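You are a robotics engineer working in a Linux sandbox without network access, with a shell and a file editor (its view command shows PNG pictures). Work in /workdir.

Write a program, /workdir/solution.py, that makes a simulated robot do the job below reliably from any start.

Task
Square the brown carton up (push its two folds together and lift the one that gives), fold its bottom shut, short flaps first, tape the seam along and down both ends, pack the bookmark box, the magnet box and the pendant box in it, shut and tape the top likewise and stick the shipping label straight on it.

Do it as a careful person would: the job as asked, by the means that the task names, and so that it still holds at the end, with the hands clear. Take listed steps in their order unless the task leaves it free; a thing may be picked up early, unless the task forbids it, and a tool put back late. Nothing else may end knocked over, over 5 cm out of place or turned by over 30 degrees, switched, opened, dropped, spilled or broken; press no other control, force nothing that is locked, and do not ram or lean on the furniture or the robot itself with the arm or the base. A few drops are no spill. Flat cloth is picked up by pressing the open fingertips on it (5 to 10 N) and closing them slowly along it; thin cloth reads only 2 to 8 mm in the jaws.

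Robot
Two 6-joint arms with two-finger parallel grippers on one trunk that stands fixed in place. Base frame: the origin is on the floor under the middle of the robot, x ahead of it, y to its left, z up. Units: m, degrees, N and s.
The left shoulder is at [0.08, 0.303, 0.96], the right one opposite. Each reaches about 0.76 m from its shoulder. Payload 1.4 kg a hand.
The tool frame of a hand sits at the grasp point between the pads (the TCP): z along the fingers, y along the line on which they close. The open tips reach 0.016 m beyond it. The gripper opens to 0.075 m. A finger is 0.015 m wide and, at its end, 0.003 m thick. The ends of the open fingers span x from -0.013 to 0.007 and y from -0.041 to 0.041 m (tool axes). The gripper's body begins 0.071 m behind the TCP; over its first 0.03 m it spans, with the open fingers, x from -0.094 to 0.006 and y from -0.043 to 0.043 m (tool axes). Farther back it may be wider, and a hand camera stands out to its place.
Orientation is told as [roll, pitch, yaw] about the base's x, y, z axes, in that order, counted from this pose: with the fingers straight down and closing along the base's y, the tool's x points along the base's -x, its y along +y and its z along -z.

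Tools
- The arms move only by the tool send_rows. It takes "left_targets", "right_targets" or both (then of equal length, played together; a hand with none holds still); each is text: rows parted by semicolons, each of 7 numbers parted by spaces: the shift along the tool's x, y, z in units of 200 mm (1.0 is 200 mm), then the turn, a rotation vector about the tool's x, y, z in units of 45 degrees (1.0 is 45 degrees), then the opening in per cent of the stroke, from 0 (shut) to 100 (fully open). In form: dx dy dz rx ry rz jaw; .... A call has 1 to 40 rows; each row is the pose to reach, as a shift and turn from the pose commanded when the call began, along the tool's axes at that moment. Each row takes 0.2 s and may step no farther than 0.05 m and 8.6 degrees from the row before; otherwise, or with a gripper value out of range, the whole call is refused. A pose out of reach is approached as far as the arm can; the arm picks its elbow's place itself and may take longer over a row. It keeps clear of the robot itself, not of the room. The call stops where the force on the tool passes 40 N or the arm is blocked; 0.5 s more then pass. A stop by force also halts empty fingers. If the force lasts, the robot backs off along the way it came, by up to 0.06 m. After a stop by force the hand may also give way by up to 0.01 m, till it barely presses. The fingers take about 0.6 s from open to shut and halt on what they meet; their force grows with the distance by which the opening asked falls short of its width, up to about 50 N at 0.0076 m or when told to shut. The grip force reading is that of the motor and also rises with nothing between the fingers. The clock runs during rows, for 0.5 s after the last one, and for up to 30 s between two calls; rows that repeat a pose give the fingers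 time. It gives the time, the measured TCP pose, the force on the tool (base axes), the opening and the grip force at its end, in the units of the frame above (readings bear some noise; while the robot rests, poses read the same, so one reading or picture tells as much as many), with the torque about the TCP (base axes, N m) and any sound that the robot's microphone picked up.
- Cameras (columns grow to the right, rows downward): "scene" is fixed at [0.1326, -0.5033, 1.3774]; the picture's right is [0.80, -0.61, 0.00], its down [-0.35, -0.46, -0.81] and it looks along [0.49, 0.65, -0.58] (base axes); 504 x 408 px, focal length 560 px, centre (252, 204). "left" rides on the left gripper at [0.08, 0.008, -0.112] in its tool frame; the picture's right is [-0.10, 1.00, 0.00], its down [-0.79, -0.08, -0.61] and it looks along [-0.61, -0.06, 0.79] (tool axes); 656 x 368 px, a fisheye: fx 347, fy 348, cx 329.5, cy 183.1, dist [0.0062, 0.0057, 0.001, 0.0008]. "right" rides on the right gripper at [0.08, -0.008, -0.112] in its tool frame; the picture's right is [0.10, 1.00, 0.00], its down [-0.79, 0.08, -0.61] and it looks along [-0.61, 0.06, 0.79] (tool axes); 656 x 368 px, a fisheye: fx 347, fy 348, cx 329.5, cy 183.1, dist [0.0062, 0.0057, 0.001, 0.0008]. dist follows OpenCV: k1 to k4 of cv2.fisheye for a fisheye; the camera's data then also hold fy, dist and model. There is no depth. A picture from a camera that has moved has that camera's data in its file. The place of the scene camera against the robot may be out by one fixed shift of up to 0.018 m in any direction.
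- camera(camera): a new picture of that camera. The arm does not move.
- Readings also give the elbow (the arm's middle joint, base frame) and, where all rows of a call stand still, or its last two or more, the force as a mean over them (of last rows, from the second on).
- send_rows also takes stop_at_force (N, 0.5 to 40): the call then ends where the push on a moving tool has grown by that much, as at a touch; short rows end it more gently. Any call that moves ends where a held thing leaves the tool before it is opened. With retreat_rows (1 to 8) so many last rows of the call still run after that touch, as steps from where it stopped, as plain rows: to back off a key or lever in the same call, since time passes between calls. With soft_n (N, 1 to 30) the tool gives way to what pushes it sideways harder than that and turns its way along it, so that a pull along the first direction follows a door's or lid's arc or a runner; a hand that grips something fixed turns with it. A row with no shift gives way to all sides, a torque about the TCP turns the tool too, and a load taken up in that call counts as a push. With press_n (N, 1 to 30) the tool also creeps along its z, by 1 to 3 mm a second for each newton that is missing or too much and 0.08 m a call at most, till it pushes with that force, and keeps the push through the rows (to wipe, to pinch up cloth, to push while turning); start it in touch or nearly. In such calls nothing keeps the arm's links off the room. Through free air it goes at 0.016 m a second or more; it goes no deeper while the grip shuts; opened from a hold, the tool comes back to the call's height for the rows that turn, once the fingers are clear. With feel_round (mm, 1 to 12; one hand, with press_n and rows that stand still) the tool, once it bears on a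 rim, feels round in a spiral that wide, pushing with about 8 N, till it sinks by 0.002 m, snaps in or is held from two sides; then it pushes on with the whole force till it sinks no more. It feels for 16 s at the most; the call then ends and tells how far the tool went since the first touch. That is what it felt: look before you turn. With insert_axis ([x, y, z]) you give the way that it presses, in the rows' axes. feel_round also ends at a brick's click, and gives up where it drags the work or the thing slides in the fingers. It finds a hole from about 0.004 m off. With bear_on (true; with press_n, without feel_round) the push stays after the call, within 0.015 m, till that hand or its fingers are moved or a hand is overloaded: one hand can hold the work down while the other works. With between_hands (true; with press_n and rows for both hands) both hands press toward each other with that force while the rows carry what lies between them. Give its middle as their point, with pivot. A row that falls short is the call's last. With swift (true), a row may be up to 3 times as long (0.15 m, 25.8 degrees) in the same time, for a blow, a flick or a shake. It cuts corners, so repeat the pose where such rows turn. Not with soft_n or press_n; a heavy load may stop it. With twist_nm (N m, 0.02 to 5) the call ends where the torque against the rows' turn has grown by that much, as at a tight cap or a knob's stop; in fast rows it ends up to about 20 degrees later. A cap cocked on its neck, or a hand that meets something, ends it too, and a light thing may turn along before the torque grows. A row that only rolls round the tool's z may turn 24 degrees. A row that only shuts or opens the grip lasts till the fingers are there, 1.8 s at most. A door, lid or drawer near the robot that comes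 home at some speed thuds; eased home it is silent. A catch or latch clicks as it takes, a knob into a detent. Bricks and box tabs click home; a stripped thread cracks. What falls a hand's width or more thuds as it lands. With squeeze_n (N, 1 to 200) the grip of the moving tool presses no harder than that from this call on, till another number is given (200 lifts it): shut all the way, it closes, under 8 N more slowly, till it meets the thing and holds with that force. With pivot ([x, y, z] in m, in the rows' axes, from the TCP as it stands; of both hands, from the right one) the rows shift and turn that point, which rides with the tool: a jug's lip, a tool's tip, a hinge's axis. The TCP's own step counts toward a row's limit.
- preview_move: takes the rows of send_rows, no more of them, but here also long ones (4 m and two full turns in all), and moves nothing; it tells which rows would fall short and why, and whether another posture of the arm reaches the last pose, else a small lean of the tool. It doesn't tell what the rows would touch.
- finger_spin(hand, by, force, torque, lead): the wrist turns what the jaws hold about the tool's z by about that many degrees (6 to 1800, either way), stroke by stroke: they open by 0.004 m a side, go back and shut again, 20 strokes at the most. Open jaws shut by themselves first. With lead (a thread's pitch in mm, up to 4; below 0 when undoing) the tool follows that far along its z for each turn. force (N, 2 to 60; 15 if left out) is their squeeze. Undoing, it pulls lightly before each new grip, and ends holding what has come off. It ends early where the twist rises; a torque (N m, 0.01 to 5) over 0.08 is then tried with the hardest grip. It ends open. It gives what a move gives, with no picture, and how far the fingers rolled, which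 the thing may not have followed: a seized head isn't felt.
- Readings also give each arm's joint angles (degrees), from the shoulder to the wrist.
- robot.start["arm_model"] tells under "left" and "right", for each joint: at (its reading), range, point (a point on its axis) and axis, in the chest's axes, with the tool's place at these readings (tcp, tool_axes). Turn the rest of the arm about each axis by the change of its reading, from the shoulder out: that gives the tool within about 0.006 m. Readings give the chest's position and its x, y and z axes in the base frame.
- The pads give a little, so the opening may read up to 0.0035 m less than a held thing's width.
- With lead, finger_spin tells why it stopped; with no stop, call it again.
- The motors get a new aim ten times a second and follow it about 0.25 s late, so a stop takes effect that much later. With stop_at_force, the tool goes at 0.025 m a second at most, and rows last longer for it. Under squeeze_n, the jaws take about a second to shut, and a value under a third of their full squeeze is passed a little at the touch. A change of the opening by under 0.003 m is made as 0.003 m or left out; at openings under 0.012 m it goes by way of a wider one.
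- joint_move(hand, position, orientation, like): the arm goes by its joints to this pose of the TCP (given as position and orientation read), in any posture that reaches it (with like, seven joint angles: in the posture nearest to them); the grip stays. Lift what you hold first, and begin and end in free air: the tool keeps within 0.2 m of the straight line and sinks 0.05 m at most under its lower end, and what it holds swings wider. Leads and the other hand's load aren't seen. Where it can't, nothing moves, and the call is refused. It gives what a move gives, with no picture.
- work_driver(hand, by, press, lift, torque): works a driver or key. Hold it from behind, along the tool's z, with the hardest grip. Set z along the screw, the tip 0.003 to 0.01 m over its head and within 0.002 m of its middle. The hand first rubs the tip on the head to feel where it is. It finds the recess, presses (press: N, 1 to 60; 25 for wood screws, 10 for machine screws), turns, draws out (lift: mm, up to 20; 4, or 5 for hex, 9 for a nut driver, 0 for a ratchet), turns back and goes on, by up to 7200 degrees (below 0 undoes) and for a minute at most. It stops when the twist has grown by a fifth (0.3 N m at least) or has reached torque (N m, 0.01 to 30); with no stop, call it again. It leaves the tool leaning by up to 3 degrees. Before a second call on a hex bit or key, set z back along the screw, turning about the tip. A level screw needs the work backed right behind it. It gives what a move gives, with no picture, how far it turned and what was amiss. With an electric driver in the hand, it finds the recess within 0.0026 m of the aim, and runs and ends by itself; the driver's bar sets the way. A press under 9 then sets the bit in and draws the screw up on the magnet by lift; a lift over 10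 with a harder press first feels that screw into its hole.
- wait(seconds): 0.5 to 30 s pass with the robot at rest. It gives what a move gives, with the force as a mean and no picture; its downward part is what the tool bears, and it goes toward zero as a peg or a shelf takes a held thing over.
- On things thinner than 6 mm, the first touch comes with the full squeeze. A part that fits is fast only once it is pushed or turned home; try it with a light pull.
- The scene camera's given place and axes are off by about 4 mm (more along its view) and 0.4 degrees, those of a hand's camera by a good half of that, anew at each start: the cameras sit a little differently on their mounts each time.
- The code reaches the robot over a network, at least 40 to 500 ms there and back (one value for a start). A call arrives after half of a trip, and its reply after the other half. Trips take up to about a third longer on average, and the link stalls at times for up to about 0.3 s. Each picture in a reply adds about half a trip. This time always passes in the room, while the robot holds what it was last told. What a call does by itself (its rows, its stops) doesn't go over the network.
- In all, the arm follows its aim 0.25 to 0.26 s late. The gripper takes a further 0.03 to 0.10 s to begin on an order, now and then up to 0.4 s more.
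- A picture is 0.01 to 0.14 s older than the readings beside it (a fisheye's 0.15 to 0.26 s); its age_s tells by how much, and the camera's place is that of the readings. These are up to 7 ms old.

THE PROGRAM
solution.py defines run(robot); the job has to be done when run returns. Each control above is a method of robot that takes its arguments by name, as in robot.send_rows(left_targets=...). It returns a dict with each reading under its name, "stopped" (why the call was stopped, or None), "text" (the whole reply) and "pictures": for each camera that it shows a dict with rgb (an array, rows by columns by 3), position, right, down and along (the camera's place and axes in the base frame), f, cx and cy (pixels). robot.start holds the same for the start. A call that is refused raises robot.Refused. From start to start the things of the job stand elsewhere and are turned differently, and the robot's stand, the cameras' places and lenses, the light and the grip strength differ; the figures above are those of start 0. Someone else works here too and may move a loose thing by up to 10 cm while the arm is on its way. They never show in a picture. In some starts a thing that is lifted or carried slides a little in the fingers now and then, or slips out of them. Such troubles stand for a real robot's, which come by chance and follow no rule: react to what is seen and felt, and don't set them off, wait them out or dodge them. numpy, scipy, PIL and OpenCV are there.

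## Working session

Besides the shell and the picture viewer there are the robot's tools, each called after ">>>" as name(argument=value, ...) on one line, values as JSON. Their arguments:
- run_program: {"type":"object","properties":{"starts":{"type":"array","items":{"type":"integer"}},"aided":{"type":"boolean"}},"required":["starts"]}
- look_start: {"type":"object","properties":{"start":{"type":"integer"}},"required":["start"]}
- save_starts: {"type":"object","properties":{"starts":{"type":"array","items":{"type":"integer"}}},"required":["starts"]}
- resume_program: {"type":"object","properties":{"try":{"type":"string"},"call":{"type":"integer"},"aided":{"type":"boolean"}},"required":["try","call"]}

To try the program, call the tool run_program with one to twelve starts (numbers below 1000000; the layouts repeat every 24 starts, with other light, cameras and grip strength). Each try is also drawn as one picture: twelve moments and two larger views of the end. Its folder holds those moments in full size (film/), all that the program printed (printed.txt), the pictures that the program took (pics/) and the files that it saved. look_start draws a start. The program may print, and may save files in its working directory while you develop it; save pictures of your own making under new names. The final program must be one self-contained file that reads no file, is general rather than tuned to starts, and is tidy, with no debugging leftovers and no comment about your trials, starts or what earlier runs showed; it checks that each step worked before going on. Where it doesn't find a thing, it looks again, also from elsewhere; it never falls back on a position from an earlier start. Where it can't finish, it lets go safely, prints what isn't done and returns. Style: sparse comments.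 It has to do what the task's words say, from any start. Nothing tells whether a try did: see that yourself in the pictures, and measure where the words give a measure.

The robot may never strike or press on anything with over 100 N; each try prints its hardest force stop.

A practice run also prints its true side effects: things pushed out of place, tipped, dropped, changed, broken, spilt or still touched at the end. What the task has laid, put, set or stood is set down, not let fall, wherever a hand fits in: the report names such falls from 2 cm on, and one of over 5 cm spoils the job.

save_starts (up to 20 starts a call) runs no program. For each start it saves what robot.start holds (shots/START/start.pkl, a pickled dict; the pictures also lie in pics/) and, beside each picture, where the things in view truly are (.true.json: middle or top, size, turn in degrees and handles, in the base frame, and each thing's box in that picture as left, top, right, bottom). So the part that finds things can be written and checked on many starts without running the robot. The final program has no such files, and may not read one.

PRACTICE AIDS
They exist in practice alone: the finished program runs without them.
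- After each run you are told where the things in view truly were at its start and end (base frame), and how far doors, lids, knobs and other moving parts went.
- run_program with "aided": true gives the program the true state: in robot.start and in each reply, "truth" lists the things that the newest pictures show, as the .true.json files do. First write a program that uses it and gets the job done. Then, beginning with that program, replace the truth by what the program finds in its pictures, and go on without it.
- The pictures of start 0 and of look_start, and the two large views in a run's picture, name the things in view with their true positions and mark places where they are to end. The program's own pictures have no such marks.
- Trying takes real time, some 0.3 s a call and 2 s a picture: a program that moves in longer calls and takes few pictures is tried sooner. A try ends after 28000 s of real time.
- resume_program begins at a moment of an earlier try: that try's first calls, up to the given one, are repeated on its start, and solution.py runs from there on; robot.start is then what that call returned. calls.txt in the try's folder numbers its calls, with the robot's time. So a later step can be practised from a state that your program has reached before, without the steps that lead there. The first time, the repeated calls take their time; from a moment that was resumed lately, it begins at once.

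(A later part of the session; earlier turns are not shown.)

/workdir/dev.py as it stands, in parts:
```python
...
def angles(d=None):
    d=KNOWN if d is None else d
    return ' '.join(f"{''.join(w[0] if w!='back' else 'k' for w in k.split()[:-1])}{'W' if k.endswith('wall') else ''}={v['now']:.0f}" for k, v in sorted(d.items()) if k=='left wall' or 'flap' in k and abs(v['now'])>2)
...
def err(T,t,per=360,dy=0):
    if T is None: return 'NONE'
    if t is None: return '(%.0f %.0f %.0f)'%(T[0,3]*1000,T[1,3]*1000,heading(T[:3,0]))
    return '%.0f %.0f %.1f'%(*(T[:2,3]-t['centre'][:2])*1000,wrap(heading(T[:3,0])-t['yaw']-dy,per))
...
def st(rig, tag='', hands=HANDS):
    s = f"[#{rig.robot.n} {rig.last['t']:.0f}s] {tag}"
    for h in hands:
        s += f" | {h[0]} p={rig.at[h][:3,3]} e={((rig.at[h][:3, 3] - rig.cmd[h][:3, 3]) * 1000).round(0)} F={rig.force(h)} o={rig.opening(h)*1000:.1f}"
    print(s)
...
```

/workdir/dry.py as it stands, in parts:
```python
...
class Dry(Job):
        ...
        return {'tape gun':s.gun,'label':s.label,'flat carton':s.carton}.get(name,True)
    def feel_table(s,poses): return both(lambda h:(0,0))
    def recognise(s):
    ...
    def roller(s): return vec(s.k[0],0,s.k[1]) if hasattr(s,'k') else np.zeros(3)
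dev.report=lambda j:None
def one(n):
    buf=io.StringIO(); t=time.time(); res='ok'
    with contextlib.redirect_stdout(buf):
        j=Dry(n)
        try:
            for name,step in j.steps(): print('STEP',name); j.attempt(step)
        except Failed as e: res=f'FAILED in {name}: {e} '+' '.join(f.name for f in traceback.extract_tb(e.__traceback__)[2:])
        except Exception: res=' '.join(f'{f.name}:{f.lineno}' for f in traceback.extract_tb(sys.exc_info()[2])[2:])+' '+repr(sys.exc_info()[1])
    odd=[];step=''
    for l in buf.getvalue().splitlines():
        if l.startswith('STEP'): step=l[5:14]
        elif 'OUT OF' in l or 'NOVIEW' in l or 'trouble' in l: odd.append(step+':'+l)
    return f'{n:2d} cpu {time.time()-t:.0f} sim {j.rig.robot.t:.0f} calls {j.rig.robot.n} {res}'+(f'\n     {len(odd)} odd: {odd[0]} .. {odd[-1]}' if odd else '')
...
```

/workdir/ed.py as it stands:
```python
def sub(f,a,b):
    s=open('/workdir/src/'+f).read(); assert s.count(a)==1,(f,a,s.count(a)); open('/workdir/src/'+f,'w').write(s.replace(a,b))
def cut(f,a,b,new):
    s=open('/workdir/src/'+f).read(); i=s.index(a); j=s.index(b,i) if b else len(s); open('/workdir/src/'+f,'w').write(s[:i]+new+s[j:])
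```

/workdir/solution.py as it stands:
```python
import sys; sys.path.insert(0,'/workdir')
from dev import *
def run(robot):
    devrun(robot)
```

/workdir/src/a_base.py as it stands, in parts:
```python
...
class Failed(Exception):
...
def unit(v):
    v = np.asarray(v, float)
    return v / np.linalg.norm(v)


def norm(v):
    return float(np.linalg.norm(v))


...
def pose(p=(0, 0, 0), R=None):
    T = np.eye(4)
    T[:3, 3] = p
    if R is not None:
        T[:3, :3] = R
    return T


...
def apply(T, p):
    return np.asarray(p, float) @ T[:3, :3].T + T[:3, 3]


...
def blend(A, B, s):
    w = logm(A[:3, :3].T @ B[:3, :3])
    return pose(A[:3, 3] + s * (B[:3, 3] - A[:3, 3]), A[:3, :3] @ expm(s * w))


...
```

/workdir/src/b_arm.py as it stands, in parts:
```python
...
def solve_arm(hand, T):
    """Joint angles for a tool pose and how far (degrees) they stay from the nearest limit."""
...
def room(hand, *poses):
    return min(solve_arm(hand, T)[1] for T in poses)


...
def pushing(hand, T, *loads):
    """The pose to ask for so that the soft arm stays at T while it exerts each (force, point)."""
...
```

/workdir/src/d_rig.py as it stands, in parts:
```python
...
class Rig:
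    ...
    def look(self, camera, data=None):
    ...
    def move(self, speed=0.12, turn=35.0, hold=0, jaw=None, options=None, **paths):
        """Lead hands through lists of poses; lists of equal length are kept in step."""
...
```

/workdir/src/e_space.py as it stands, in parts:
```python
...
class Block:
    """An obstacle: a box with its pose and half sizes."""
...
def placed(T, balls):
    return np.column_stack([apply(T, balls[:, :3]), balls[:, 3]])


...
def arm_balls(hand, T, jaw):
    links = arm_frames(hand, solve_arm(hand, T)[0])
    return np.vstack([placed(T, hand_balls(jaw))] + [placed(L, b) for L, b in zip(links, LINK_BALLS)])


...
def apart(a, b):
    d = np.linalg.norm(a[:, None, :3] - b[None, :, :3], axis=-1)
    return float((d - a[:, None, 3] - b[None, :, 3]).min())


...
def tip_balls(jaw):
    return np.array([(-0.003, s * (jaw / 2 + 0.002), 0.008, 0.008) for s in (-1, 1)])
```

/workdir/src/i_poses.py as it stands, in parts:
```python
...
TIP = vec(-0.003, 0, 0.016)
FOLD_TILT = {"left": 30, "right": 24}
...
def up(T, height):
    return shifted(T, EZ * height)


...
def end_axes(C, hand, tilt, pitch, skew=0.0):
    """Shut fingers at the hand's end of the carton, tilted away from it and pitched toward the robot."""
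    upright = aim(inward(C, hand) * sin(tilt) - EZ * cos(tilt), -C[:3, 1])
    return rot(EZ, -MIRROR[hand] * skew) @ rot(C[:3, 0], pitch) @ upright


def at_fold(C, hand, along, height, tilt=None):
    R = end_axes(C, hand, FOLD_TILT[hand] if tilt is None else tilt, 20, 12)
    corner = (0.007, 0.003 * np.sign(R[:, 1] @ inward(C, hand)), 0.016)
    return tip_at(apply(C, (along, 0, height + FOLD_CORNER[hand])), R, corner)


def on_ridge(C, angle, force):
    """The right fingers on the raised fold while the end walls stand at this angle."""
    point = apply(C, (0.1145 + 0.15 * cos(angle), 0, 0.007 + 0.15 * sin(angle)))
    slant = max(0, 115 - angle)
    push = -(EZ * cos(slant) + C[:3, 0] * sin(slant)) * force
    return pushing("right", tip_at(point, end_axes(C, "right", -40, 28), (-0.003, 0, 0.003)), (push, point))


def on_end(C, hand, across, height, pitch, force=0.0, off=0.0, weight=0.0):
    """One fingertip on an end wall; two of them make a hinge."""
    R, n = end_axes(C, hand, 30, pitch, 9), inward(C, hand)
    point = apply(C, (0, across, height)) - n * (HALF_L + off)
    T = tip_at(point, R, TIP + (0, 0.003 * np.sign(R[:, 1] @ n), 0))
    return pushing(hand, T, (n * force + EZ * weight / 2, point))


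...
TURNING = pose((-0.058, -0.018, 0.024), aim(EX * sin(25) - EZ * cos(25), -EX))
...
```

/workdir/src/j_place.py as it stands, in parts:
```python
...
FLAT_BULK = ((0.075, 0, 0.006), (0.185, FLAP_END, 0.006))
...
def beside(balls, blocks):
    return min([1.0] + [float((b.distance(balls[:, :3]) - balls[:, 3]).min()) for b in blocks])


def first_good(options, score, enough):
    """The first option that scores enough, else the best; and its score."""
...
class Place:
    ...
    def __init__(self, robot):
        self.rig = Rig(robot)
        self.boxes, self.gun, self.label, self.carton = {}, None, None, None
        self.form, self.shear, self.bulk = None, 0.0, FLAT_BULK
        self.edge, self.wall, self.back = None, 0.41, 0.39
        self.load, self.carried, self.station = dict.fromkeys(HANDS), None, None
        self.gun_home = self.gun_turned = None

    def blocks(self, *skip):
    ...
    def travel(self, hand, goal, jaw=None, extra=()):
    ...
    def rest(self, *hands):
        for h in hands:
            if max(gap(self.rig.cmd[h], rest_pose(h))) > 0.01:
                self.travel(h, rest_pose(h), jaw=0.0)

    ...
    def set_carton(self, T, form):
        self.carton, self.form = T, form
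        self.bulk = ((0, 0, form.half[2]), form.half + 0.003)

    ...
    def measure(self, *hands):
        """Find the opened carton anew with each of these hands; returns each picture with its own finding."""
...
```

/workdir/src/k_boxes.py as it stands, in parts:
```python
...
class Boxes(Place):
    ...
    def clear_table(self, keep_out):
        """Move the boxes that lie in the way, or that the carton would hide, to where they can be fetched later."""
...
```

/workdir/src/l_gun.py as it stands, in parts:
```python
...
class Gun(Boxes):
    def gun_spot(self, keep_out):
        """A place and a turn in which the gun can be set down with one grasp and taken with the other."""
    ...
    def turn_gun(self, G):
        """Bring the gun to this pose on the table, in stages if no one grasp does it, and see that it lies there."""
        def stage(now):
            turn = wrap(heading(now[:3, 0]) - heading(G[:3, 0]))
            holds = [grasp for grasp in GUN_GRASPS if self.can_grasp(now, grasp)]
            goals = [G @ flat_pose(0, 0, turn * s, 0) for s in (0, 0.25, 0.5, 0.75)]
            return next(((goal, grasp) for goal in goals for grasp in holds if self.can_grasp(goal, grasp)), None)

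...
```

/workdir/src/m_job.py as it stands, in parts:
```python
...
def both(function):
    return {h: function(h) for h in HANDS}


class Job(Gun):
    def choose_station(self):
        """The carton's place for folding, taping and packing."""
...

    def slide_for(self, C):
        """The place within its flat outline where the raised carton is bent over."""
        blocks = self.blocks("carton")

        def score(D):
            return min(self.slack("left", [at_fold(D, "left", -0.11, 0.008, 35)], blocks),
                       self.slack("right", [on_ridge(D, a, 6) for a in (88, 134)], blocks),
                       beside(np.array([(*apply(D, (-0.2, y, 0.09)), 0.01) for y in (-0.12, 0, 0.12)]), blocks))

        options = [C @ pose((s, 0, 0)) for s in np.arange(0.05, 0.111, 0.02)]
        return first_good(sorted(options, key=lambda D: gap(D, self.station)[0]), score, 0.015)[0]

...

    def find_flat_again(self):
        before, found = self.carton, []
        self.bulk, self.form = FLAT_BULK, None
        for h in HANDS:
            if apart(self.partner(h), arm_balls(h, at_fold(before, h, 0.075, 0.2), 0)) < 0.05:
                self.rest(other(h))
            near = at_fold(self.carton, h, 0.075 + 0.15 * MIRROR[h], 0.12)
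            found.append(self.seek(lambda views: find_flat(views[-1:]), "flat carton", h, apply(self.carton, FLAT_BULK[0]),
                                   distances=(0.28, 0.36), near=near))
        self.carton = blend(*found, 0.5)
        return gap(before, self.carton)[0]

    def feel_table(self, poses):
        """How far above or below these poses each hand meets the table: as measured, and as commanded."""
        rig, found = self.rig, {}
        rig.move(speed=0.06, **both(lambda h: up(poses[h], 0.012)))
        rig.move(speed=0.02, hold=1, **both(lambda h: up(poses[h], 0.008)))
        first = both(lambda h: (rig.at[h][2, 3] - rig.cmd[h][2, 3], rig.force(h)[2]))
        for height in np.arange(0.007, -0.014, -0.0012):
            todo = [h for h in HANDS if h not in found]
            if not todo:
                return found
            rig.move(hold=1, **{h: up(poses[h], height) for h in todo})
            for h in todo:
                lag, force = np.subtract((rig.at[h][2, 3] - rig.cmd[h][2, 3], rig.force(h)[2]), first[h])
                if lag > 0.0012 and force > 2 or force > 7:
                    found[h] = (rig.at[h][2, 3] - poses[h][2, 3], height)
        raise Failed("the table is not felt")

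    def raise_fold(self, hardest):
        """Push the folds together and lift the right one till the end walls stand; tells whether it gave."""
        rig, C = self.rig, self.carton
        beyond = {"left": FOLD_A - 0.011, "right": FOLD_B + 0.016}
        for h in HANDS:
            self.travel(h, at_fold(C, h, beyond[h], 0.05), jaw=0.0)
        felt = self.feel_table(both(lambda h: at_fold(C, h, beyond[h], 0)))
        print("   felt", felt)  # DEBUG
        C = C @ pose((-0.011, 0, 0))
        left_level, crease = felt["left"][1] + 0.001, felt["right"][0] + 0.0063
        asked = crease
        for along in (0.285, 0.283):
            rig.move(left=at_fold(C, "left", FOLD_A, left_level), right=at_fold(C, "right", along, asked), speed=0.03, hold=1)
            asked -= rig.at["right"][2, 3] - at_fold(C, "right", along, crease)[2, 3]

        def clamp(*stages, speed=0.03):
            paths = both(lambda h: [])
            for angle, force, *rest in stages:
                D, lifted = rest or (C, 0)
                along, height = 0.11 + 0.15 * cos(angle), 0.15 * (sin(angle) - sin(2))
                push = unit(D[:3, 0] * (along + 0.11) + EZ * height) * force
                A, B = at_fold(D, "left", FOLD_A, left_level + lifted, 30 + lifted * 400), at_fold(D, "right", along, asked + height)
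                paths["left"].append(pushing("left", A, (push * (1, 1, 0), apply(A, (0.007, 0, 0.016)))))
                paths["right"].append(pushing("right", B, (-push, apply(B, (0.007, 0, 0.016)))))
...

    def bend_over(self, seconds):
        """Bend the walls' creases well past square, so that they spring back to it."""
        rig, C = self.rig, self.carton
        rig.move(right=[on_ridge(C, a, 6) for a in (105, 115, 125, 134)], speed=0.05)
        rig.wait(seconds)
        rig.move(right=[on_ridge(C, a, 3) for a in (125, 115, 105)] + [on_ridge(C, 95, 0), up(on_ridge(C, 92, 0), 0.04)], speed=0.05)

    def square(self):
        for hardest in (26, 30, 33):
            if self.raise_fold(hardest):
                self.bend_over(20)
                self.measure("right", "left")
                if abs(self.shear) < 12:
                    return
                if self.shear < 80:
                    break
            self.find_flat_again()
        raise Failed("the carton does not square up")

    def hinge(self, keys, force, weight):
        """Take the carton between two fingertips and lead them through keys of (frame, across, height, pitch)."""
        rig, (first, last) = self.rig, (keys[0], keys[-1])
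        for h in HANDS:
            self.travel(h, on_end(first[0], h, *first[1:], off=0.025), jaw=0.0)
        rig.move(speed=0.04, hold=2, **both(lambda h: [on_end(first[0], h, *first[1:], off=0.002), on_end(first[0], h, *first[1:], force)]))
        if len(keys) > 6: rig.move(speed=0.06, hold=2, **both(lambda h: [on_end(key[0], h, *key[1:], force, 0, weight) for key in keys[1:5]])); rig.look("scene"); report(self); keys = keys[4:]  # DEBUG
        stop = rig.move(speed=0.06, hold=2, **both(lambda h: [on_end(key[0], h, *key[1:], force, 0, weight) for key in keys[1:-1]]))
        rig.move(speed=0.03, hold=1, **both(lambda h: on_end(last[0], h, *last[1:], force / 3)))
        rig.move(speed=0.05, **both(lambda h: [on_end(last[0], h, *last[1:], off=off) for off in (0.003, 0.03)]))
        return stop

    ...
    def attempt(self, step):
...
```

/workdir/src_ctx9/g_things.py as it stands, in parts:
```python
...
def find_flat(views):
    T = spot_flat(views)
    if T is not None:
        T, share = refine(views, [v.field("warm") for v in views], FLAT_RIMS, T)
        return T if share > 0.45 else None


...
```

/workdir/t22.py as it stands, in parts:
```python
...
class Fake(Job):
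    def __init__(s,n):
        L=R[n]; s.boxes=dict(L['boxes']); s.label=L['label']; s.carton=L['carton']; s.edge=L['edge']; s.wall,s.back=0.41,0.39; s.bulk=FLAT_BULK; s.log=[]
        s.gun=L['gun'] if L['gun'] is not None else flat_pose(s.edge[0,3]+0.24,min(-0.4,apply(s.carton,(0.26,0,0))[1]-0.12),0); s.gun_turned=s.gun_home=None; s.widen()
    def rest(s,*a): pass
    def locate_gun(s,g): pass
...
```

```bash
cd /workdir && python3 - <<'E'
from ed import *
cut('i_poses.py','def at_fold','    corner =','''def at_fold(C, hand, along, height, pitch=20, extra_tilt=0.0):
    R = end_axes(C, hand, FOLD_TILT[hand] + extra_tilt, pitch, 12)
''')
sub('i_poses.py','def on_ridge(','''def fold_at(angle):
    """Where the right fold stands, along and over the flat carton, with the end walls at this angle."""
    return 0.11 + 0.15 * cos(angle), 0.15 * (sin(angle) - sin(2))


def leaving_fold(C, pitch):
    return [at_fold(C, "left", along, height, pitch, 5) for along, height in ((-0.135, 0.04), (-0.17, 0.1), (-0.26, 0.16))]


def on_ridge(''')
cut('m_job.py','    def slide_for','    def find_flat_again','''    def plan_squaring(self):
        """Choose each hand's pitch and where the raised carton is bent over; returns the room that this takes."""
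        C, fixed = self.carton, self.blocks("carton", "gun", *BOXES)
        ahead = self.station @ pose((0, 0.036, 0))
        leaning = np.array([(x, y, z, 0.005) for x, z in ((-0.2, 0.09), (-0.11, 0.01), (0, 0.01)) for y in (-0.12, 0, 0.12)])

        def poses(hand, pitch, D):
            if hand == "left":
                return [at_fold(C, hand, FOLD_A - 0.011, z, pitch) for z in (0.008, 0.05)] + leaving_fold(D, pitch)
            return ([at_fold(C, hand, FOLD_B + 0.02, z, pitch) for z in (0.008, 0.05)]
                    + [at_fold(F, hand, *fold_at(a), pitch) for F, a in ((C, 45), (C, 86), (D, 86))])

        def pitch_for(hand, D):
            return first_good((20, 28, 12, 36), lambda pitch: self.slack(hand, poses(hand, pitch, D), fixed), 0.012)

        def score(D):
            return min(self.slack("right", [on_ridge(D, a, 6) for a in (88, 134)], fixed), beside(placed(D, leaning), fixed),
                       *[min(pitch_for(h, D)[1], room(h, on_end(D, h, -0.036, HALF_W, 30)) * 0.002) for h in HANDS])

        within = sorted((C @ pose((s, 0, 0)) for s in np.arange(0.05, 0.111, 0.02)), key=lambda D: gap(D, ahead)[0])
        D = first_good([blend(D, ahead, s) for s in (0, 0.25, 0.5, 0.75, 1) for D in within], score, 0.012)[0]
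        self.bending, self.pitch = D, both(lambda h: pitch_for(h, D)[0])
        keep_out = [Block(blend(C, D, s), (HALF_L, FLAP_END - 0.005, 0.1)) for s in (0.5, 1)] + [Block(D, (0.13, 0.11, 0.1))]
        for h in HANDS:
            balls = placed(inv(C), arm_balls(h, poses(h, self.pitch[h], D)[0], 0))
            low = balls[balls[:, 2] - balls[:, 3] < 0.048]
            a, b = (low[:, :3] - low[:, 3:]).min(0), (low[:, :3] + low[:, 3:]).max(0)
            keep_out.append(Block(C @ pose((a + b) / 2), (b - a) / 2 + (0.004, 0.004, 0.1)))
        tube = D @ pose((0, -0.036, 0))
        return keep_out + [Block(blend(tube, self.station, s), (HALF_L + 0.012, HALF_W + 0.015, 0.1)) for s in (0, 0.25, 0.5, 0.75)]

    def make_room(self):
        for _ in range(3):
            self.choose_station()
            keep_out = self.plan_squaring() + [Block(self.station, (HALF_L + 0.02, HALF_W + 0.025, 0.1))]
            self.rest("left")
            if self.gun_home is None:
                self.locate_gun(self.gun @ TURNING)
                self.gun_home = self.gun
            self.gun_turned = self.gun_spot(keep_out)
            self.turn_gun(self.gun_turned)
            self.clear_table(keep_out)
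            if self.find_flat_again() < 0.02:
                return

''')
sub('m_job.py',"self.bulk, self.form = FLAT_BULK, None","self.bulk, self.form, self.shear = FLAT_BULK, None, 88.0")
sub('j_place.py',"self.form, self.shear, self.bulk = None, 0.0, FLAT_BULK","self.form, self.shear, self.bulk = None, 88.0, FLAT_BULK")
sub('j_place.py',"self.gun_home = self.gun_turned = None","self.gun_home = self.gun_turned = self.bending = self.pitch = None")
cut('m_job.py','    def feel_table','    def bend_over','''    def feel_table(self, poses):
        """How far above or below these poses each hand meets the table: as measured, and as commanded."""
        rig, found = self.rig, {}
        rig.move(speed=0.06, **{h: up(T, 0.012) for h, T in poses.items()})
        rig.move(speed=0.02, hold=1, **{h: up(T, 0.008) for h, T in poses.items()})
        first = both(lambda h: (rig.at[h][2, 3] - rig.cmd[h][2, 3], rig.force(h)[2]))
        for height in np.arange(0.007, -0.018, -0.0012):
            todo = [h for h in poses if h not in found]
            if not todo:
                return found
            rig.move(hold=1, **{h: up(poses[h], height) for h in todo})
            for h in todo:
                lag, force = np.subtract((rig.at[h][2, 3] - rig.cmd[h][2, 3], rig.force(h)[2]), first[h])
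                if lag > 0.0012 and force > 2 or force > 7:
                    found[h] = (rig.at[h][2, 3] - poses[h][2, 3], height)
        raise Failed("the table is not felt")

    def raise_fold(self, hardest):
        """Push the folds together and lift the right one till the end walls stand; tells whether it gave."""
        rig, C, D, flat = self.rig, self.carton, self.bending, self.form is None
        first = 2 if flat else 90 - self.shear
        beyond = {"left": (FOLD_A - 0.011, 0.0), "right": vec(0.016, 0) + fold_at(first)}

        def hover(hand, height):
            return up(at_fold(self.carton, hand, *beyond[hand], self.pitch[hand]), height)

        for h in HANDS:
            self.travel(h, hover(h, 0.05), jaw=0.0)
        seen = find_flat([rig.look("scene")]) if flat else None
        if seen is not None and gap(seen, C)[0] > 0.025:
            return False
        felt = self.feel_table({h: hover(h, 0) for h in HANDS[:1 + flat]})
        print("   felt", felt, self.pitch, None if seen is None else gap(seen, C))  # DEBUG
        C = C @ pose((-0.011, 0, 0))
        level = {"left": felt["left"][1] + 0.001, "right": felt["right"][0] + 0.0063 if flat else 0.0}
        crease = level["right"]

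        def at_folds(F, angle, lifted=0.0, slack=0.0):
            along, height = fold_at(angle)
            return {"left": at_fold(F, "left", FOLD_A, level["left"] + lifted, self.pitch["left"], lifted * 400),
                    "right": at_fold(F, "right", along + slack, level["right"] + height, self.pitch["right"])}

        def clamp(*stages, speed=0.03):
            paths = both(lambda h: [])
            for angle, force, *rest in stages:
                F, lifted = rest or (C, 0)
                along, height = fold_at(angle)
                push, poses = unit(F[:3, 0] * (along + 0.11) + EZ * height) * force, at_folds(F, angle, lifted)
                for h, load in (("left", push * (1, 1, 0)), ("right", -push)):
                    paths[h].append(pushing(h, poses[h], (load, apply(poses[h], (0.007, 0, 0.016)))))
            stop = rig.move(speed=speed, hold=2, **paths)
            st(rig, str(stages[-1][:2])); rig.look("scene"); print("      ", angles())  # DEBUG
            return stop, norm(apply(rig.at["left"], TIP) - apply(rig.at["right"], TIP))

        for slack in (0.025, 0.023):
            rig.move(speed=0.03, hold=1, **at_folds(C, first, slack=slack))
            level["right"] = crease - (rig.at["right"][2, 3] - rig.cmd["right"][2, 3])
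        clamp((first, 0))
        if flat:
            stop, span = clamp((2, 7))
            for force in np.linspace(8, hardest, 5):
                stop = stop or clamp((8, force))[0]
            if not stop:
                stop, shorter = clamp((14, 17), (20, 12), (30, 9), (35, 7), speed=0.05)
            if stop or shorter > span - 0.008:
                clamp((8, 6), (2, 3), speed=0.05)
                rig.move(**both(lambda h: [hover(h, z) for z in (0.01, 0.05)]))
                return False
        clamp(*[stage for stage in ((40, 6), (50, 5), (60, 4), (70, 3), (80, 3), (86, 3)) if stage[0] > first], speed=0.06)
        clamp((86, 1.5, C, 0.012))
        clamp(*[(86, 2.5, blend(C, D, s), 0.012) for s in (0.25, 0.5, 0.75, 1)], speed=0.05)
        rig.move(right=[on_ridge(D, 88, 4), on_ridge(D, 97, 6)], speed=0.04, hold=2)
        rig.move(left=leaving_fold(D, self.pitch["left"]))
        self.set_carton(D, TUBE)
        return True

''')
cut('m_job.py','    def square(self)','    def hinge','''    def square(self):
        for hardest in (26, 30, 33, 33):
            if self.raise_fold(hardest):
                self.bend_over(20)
                self.measure("right", "left")
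                if self.shear < 12:
                    return
            elif self.find_flat_again() > 0.02:
                self.make_room()
        raise Failed("the carton does not square up")

''')
E
sed -i 's/s.gun_turned=s.gun_home=None/s.gun_turned=s.gun_home=None/' t22.py
python3 - <<'E'
s=open('/workdir/dry.py').read()
s=s.replace("dev.report=lambda j:None","dev.report=lambda j:None; dev.find_flat=lambda v:None")
s=s.replace("j.attempt(step)\n","j.attempt(step)\n            res+=' pitch %s D %s'%(list(j.pitch.values()),err(j.bending,None))\n")
open('/workdir/dry.py','w').write(s)
E
time python3 dry.py 0 5 17 21 4 16 1 12 2>&1 | cut -c1-250
```

```text
 0 cpu 71 sim 806 calls 318 ok pitch [20, 20] D (472 -80 -84)
 5 cpu 76 sim 829 calls 330 ok pitch [36, 20] D (463 -113 -98)
17 cpu 44 sim 405 calls 162 FAILED in packing the bookmark box: no free way for the left hand <lambda> pack fetch carry set_down travel free_way
     9 odd: squaring :OUT OF REACH right [ 26.  55.  58.  89. 130.  73.] .. squaring :OUT OF REACH right [ 25.  52.  62.  88. 132.  72.]
21 cpu 71 sim 797 calls 313 ok pitch [36, 12] D (399 -133 -110)
 4 cpu 71 sim 817 calls 326 ok pitch [20, 20] D (467 -149 -102)
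16 cpu 72 sim 819 calls 321 ok pitch [36, 20] D (466 -146 -100)
 1 cpu 68 sim 795 calls 316 ok pitch [20, 20] D (368 -144 -83)
12 cpu 64 sim 797 calls 316 ok pitch [20, 20] D (435 -115 -90)
real	4m43.861s
user	8m51.218s
sys	0m0.219s
```

```bash
cd /workdir
cat > t42.py <<'E'
from dry import *
import dry
old=dev.free_way
def fw(hand,start,goal,blocks,partner,load,jaw,attempt=0):
    try: return old(hand,start,goal,blocks,partner,load,jaw,attempt)
    except Failed:
        for T in (start,goal):
            b=np.vstack([arm_balls(hand,T,jaw),placed(T,tip_balls(jaw) if load is None else load)])
            print('END',hand,T[:3,3],solve_arm(hand,T)[0].round(),round(room(hand,T)),[round(beside(b,[k])*1000) for k in blocks],round(apart(b,partner)*1000),file=sys.stderr)
        raise
dev.free_way=fw
print(one(17)[:200])
E
python3 t42.py 2>&1 | cut -c1-220; python3 t22.py 17
```

```text
END left [0.521 0.255 0.805] [ -1.  33. 112.  -1.  63. -32.] 61 [54, 164, 50, 128, 125, 482, 739, 617, 629, 36, 208] 495
END left [ 0.31  -0.3    0.805] [ 71.  74.  35.  30. 107.  19.] 6 [26, 37, 126, 267, 262, 174, 200, 131, 212, 382, 20] 59
17 cpu 40 sim 405 calls 162 FAILED in packing the bookmark box: no free way for the left hand <lambda> pack fetch carry set_down travel fw free_way
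     9 odd: squaring :OUT OF REACH right [ 26.  55. 
17   8s S(430 -130 -89) g0 gun(460 -528 40) p:r36(585 -325 75) | True b:l44(310 -300 135) b:r0 m:l0(360 125 120) m:r-7 p:r-7 g0 gun(500 -468 0)
```

```bash
cd /workdir && ls && wc -l src/* && cat go.sh && cat sl.sh
```

```text
__pycache__
calib_fit.pkl
crop.py
dev.py
dry.py
ed.py
go.sh
jx.py
layouts.pkl
lg.sh
marks.pkl
mont.py
olddev.py
pics
rl.py
runs
sh.sh
shots
sl.sh
solution.py
src
src_ctx7
src_ctx9
start0
t1.py
t10.py
t11.py
t12.py
t13.py
t14.py
t15.py
t16.py
t17.py
t18.py
t19.py
t2.py
t20.py
t21.py
t22.py
t23.py
t3.py
t30.py
t31.py
t32.py
t33.py
t34.py
t35.py
t36.py
t37.py
t38.py
t39.py
t4.py
t40.py
t41.py
t42.py
t5.py
t5b.py
t6.py
t7.py
t8.py
t9.py
tx.py
v
   122 src/a_base.py
    90 src/b_arm.py
    84 src/c_cam.py
   142 src/d_rig.py
   112 src/e_space.py
   138 src/f_fit.py
   222 src/g_things.py
    97 src/h_calib.py
   164 src/i_poses.py
   237 src/j_place.py
   225 src/k_boxes.py
   201 src/l_gun.py
   442 src/m_job.py
  2276 total
#!/bin/bash
# go.sh [rundir tag [upto]]
cd /workdir
if [ -z "$1" ]; then A=""; else R=$(basename $(ls -d runs/$1_* | head -1)); [ -n "$4" ] && R=$1_start$4; A=",('$R','$2'),${3:-99}"; python3 -c "
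import sys; sys.path.insert(0,'/workdir')
from dev import *
print('$R call',pickle.load(open('/workdir/runs/$R/state_$2.pkl','rb'))[0])"; fi
cat > solution.py <<E
import sys; sys.path.insert(0,'/workdir')
from dev import *
def run(robot):
    devrun(robot$A)
E
#!/bin/bash
# sl.sh RUN START [from-step] : compact log
cd /workdir; sed -n "/^-- ${3:-0} /,\$p" runs/$1_start$2/log.txt | grep -v "${X:-@@@}\|goal [1-7]\|'heard': 'rip\|'heard': 'snap\|      lW\|\[#.*([0-9]\|cpu \|calib\|/dev.py\|in attempt\|Traceback\|felt\|span" | sed 's/np.float64//g; s/  */ /g; s/ | [bmp] -\?[0-9].*gun/ gun/' | cut -c1-${W:-170} | tail -${T:-200}
```

```bash
cd /workdir && cat src/k_boxes.py
```

```text
# ---------------------------------------------------------------- moving the boxes

GENTLY = {"stop_at_force": 14}
PACKING_LEANS = (-7, 0, -14)
ALL_LEANS = (0, 12, -12, 24, -24, 36, 44, 50)


def box_jaw(name):
    return min(STROKE, BOXES[name][1][1] + 0.024)


def turns(name):
    return range(0, 360, 90 if name == "pendant" else 180)


def grasps(name, leans=ALL_LEANS):
    """Grasps (turn, lean, offset) of a box, the plainest first."""
    offsets = (0.0, -0.03, 0.03) if name == "bookmark" else (0.0,)
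    return [(turn + twist, lean, offset) for twist in (0, -7, 7) for offset in offsets for lean in leans for turn in turns(name)]


class Boxes(Place):
    def ease(self, name, T, blocks, hand, grasp):
        H = T @ box_grasp(name, *grasp)
        return self.slack(hand, [H, up(H, 0.05)], blocks, box_jaw(name))

    def graspable(self, name, T, blocks, need=0.011, leans=ALL_LEANS):
        return any(self.ease(name, T, blocks, h, grasp) > need for grasp in grasps(name, leans) for h in HANDS)

    def packable(self, name, T, blocks, need=0.011):
        """The right hand's grasp with which a box at T can go into the carton, or None."""
        options = [(turn, lean, PACKING_OFFSET) for lean in PACKING_LEANS for turn in turns(name)]
        grasp, value = first_good(options, lambda grasp: self.ease(name, T, blocks, "right", grasp), 0.011)
        return grasp if value > need else None

    def spot_test(self, name, keep_out, suits):
        """Whether a box may be left at a place: free, suitable, and in no other box's way."""
        blocks, balls = self.blocks(name), box_balls(name)
        others = [(rival, T, self.blocks(name, rival)) for rival, T in self.boxes.items() if rival != name]
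        others = [entry for entry in others if self.graspable(*entry)]

        def test(S):
            there, here = placed(S, balls), [lying(S, BOXES[name][1])]
            return (self.on_table(S[:3, 3]) > 0.04 and beside(there, blocks) > 0.02 and beside(there, keep_out) > 0.008
                    and suits(S) and all(self.graspable(rival, T, rest + here) for rival, T, rest in others))

        return test

    def carry(self, name, keep_out, suits):
        """Lift a box to the nearest place that suits; tells whether there is one."""
        T, blocks, test = self.boxes[name], self.blocks(name), self.spot_test(name, keep_out, suits)
        ways = {}
        for need in (0.009, 0.004):
            for hand, grasp in itertools.product(HANDS, grasps(name)):
                if (hand, grasp[1]) not in ways and self.ease(name, T, blocks, hand, grasp) > need:
                    ways[hand, grasp[1]] = grasp
        spots = [flat_pose(x, y, yaw) for x in np.arange(0.26, 0.62, 0.025) for y in np.arange(-0.6, self.wall, 0.025)
                 for yaw in range(0, turns(name)[1], 15)]
        for S in filter(test, sorted(spots, key=lambda S: norm(S[:3, 3] - T[:3, 3]))) if ways else ():
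            for ((hand, _), grasp), turn in itertools.product(ways.items(), turns(name)):
                if self.ease(name, S, blocks, hand, (turn, *grasp[1:])) > 0.008:
                    self.rest(other(hand))
                    if self.pick(name, hand, grasp):
                        self.set_down(hand, name, S, S @ box_grasp(name, turn, *grasp[1:]))
                    return True
        return False

    def drag_plan(self, T, top, balls, blocks, test):
        """A hand, its pose on a thing's top, and a place close by that passes the test and that it can drag the thing to."""
        def ease(S, hand, press):
            return self.slack(hand, [S @ press, up(S @ press, 0.04)], blocks)

        ways = [(h, pressing(top, bearing, tilt, side)) for h in HANDS for tilt in (40, 55)
                for bearing in range(0, 360, 20) for side in (1, -1)]
        ways = [way for way in ways if ease(T, *way) > 0.004]
        steps = np.arange(-0.14, 0.141, 0.02)
        moves = sorted(itertools.product(steps, steps, (0, -15, 15, -30, 30)), key=lambda m: math.hypot(m[0], m[1], m[2] * 0.002))
        close = min(0.008, beside(placed(T, balls), blocks) - 0.002)
        for x, y, turn in [m for m in moves if math.hypot(m[0], m[1]) > 0.03] if ways else ():
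            S = shifted(turned(T, apply(T, top), EZ, turn), (x, y, 0))
            if all(beside(placed(blend(T, S, s), balls), blocks) > close for s in (0.25, 0.5, 0.75, 1)) and test(S):
                way, value = first_good(ways, lambda way: min(ease(blend(T, S, s), *way) for s in (0, 0.5, 1)), 0.012)
                if value > 0.004:
                    return (*way, S)
        return None

    def drag(self, T, hand, press, S, force):
        A, B = T @ press, S @ press
        pull = (B[:3, 3] - A[:3, 3]) / max(gap(A, B)[0], 0.02) * force / 2
        loaded = [pushing(hand, H, (along - EZ * force, apply(H, TIP))) for H, along in ((A, 0), (A, pull), (B, pull), (B, 0))]
        self.rest(other(hand))
        self.travel(hand, up(A, 0.04), jaw=0.0)
        self.rig.move(speed=0.04, turn=15, hold=1, **{hand: [A] + loaded})
        self.rig.move(speed=0.06, **{hand: [B, up(B, 0.04)]})

    def nudge_box(self, name, keep_out, suits):
        """Drag a box that no grasp can take; tells whether there is a place for it."""
        T, top = self.boxes[name], EZ * BOXES[name][1][2]
        plan = self.drag_plan(T, top, box_balls(name), self.blocks(name), self.spot_test(name, keep_out, suits))
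        if plan and self.locate(name, plan[0], T @ plan[1]):
            self.drag(self.boxes[name], *plan, 6)
            self.boxes[name] = plan[2]
            self.locate(name, plan[0], plan[2] @ plan[1])
        return plan is not None

    def locate(self, name, hand, H):
        """Look at a box again; tells whether it still lies about where it was."""
        old, size = self.boxes[name], BOXES[name][1]
        new = self.inspect(lambda views: find_box(views, name, old[:3, 3]), name + " box", hand, H,
                           old[:3, 3] + EZ * size[2], box_jaw(name))
        turn = wrap(heading(new[:3, 0]) - heading(old[:3, 0]), turns(name)[1])
        self.boxes[name] = flat_pose(*new[:2, 3], heading(old[:3, 0]) + turn)
        return norm(new[:3, 3] - old[:3, 3]) < 0.015 and abs(turn) < 9

    def pick(self, name, hand, grasp):
        rig = self.rig
        if not self.locate(name, hand, self.boxes[name] @ box_grasp(name, *grasp)):
            return False
        H = self.boxes[name] @ box_grasp(name, *grasp)
        if self.ease(name, self.boxes[name], self.blocks(name), hand, grasp) < 0.002:
            return False
        self.travel(hand, up(H, 0.05), jaw=box_jaw(name))
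        if not rig.move(speed=0.05, hold=1, options=GENTLY, **{hand: H}):
            if abs(rig.grip(hand, 10) - BOXES[name][1][1]) < 0.006:
                self.load[hand] = placed(inv(box_grasp(name, *grasp)), box_balls(name))
                self.carried = (hand, name, self.boxes.pop(name), H)
                rig.move(speed=0.06, hold=1, **{hand: up(H, 0.04)})
                return True
        rig.release(hand, box_jaw(name))
        rig.move(**{hand: up(H, 0.06)})
        return False

    def set_down(self, hand, name, place, H):
        rig = self.rig
        self.travel(hand, up(H, 0.04))
        rig.move(speed=0.05, hold=1, options=GENTLY, **{hand: H})
        rig.release(hand, box_jaw(name))
        self.load[hand], self.carried, self.boxes[name] = None, None, place
        rig.move(**{hand: up(H, 0.06)})

    def clear_table(self, keep_out):
        """Move the boxes that lie in the way, or that the carton would hide, to where they can be fetched later."""
        standing = Block(up(self.station, OPEN.height / 2), OPEN.half + 0.008)

        def improve(name):
            T, now, later = self.boxes[name], self.blocks(name), self.blocks(name, "carton") + [standing]
            if beside(placed(T, box_balls(name)), keep_out) > 0 and self.graspable(name, T, later, 0.008):
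                return False
            return (self.carry(name, keep_out, lambda S: S[1, 3] < self.station[1, 3] and self.packable(name, S, later))
                    or self.carry(name, keep_out + [self.staging()], lambda S: self.graspable(name, S, later))
                    or self.carry(name, keep_out, lambda S: self.graspable(name, S, later))
                    or self.nudge_box(name, keep_out, lambda S: self.graspable(name, S, later))
                    or not self.graspable(name, T, now, 0.004) and self.nudge_box(name, [], lambda S: self.graspable(name, S, now)))

        for _ in range(10):
            if not any(map(improve, list(self.boxes))):
                break

    def staging(self):
        """Where the left hand passes boxes to the right one."""
        return Block(self.station @ pose((-0.2, -0.06, 0)), (0.1, 0.11, 0.05))

    def make_way(self, name):
        """Move a box that lies beside the named one or where that is to be passed on."""
        zones = [self.staging(), lying(self.boxes[name], BOXES[name][1] + 0.08)]
        for rival, T in list(self.boxes.items()):
            if rival != name and beside(placed(T, box_balls(rival)), zones) < 0:
                blocks = self.blocks(rival, name)
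                if any(self.carry(rival, some, lambda S: self.graspable(rival, S, blocks)) for some in (zones, zones[:1])
                       if beside(placed(T, box_balls(rival)), some) < 0):
                    return True
        return False

    def fetch(self, name):
        """Get a box into the right hand, by way of the table if need be; returns the grasp."""
        for _ in range(10):
            T, blocks = self.boxes[name], self.blocks(name)
            grasp = self.packable(name, T, blocks, 0.004)

            def handy(S):
                return self.graspable(name, S, blocks, leans=ALL_LEANS[:3])

            if grasp:
                self.rest("left")
                if self.pick(name, "right", grasp):
                    return grasp
            elif not (self.carry(name, [], lambda S: self.packable(name, S, blocks)) or self.make_way(name)
                      or not handy(T) and (self.carry(name, [], handy) or self.nudge_box(name, [], handy))
                      or not self.graspable(name, T, blocks) and self.nudge_box(name, [], lambda S: self.graspable(name, S, blocks))):
                break
        raise Failed(f"the {name} box cannot be taken")

    def lies_inside(self, name):
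        middle, views = apply(self.carton, (0, 0, 0.05)), []
        for _ in range(2):
            views += self.view_from("right", middle, (0.3, 0.36), (72, 90), avoid=views, show=apply(self.carton, INSIDE))
            if views and box_area(views[-1], name, self.carton) > 0.25:
                return True
        return False

    def pack(self, name):
        rig = self.rig
        for _ in range(3):
            if name not in self.boxes:
                break
            self.rest("left")
            self.measure("right")
            lean = self.fetch(name)[1]
            way = packing_way(self.carton, name, lean)
            self.travel("right", way[0])
            try:
                stop = rig.move(right=way[1:], speed=0.05, turn=20, hold=1, options=GENTLY)
            except Slipped:
                stop = None
            st(rig, "seat", ["right"]); rig.look("right")  # DEBUG
            out = [T for T in way[::-1] if T[2, 3] > rig.at["right"][2, 3] + 0.005] or way[:1]
            if stop and rig.at["right"][2, 3] > way[-1][2, 3] + 0.012:
                rig.move(right=out, speed=0.06, turn=20)
                self.set_down(*self.carried)
            else:
                rig.release("right", BOXES[name][1][1] + 0.007)
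                self.load["right"], self.carried = None, None
                rig.move(right=out, speed=0.06, turn=20)
        if name in self.boxes or not self.lies_inside(name):
            raise Failed(f"the {name} box does not go in")
```

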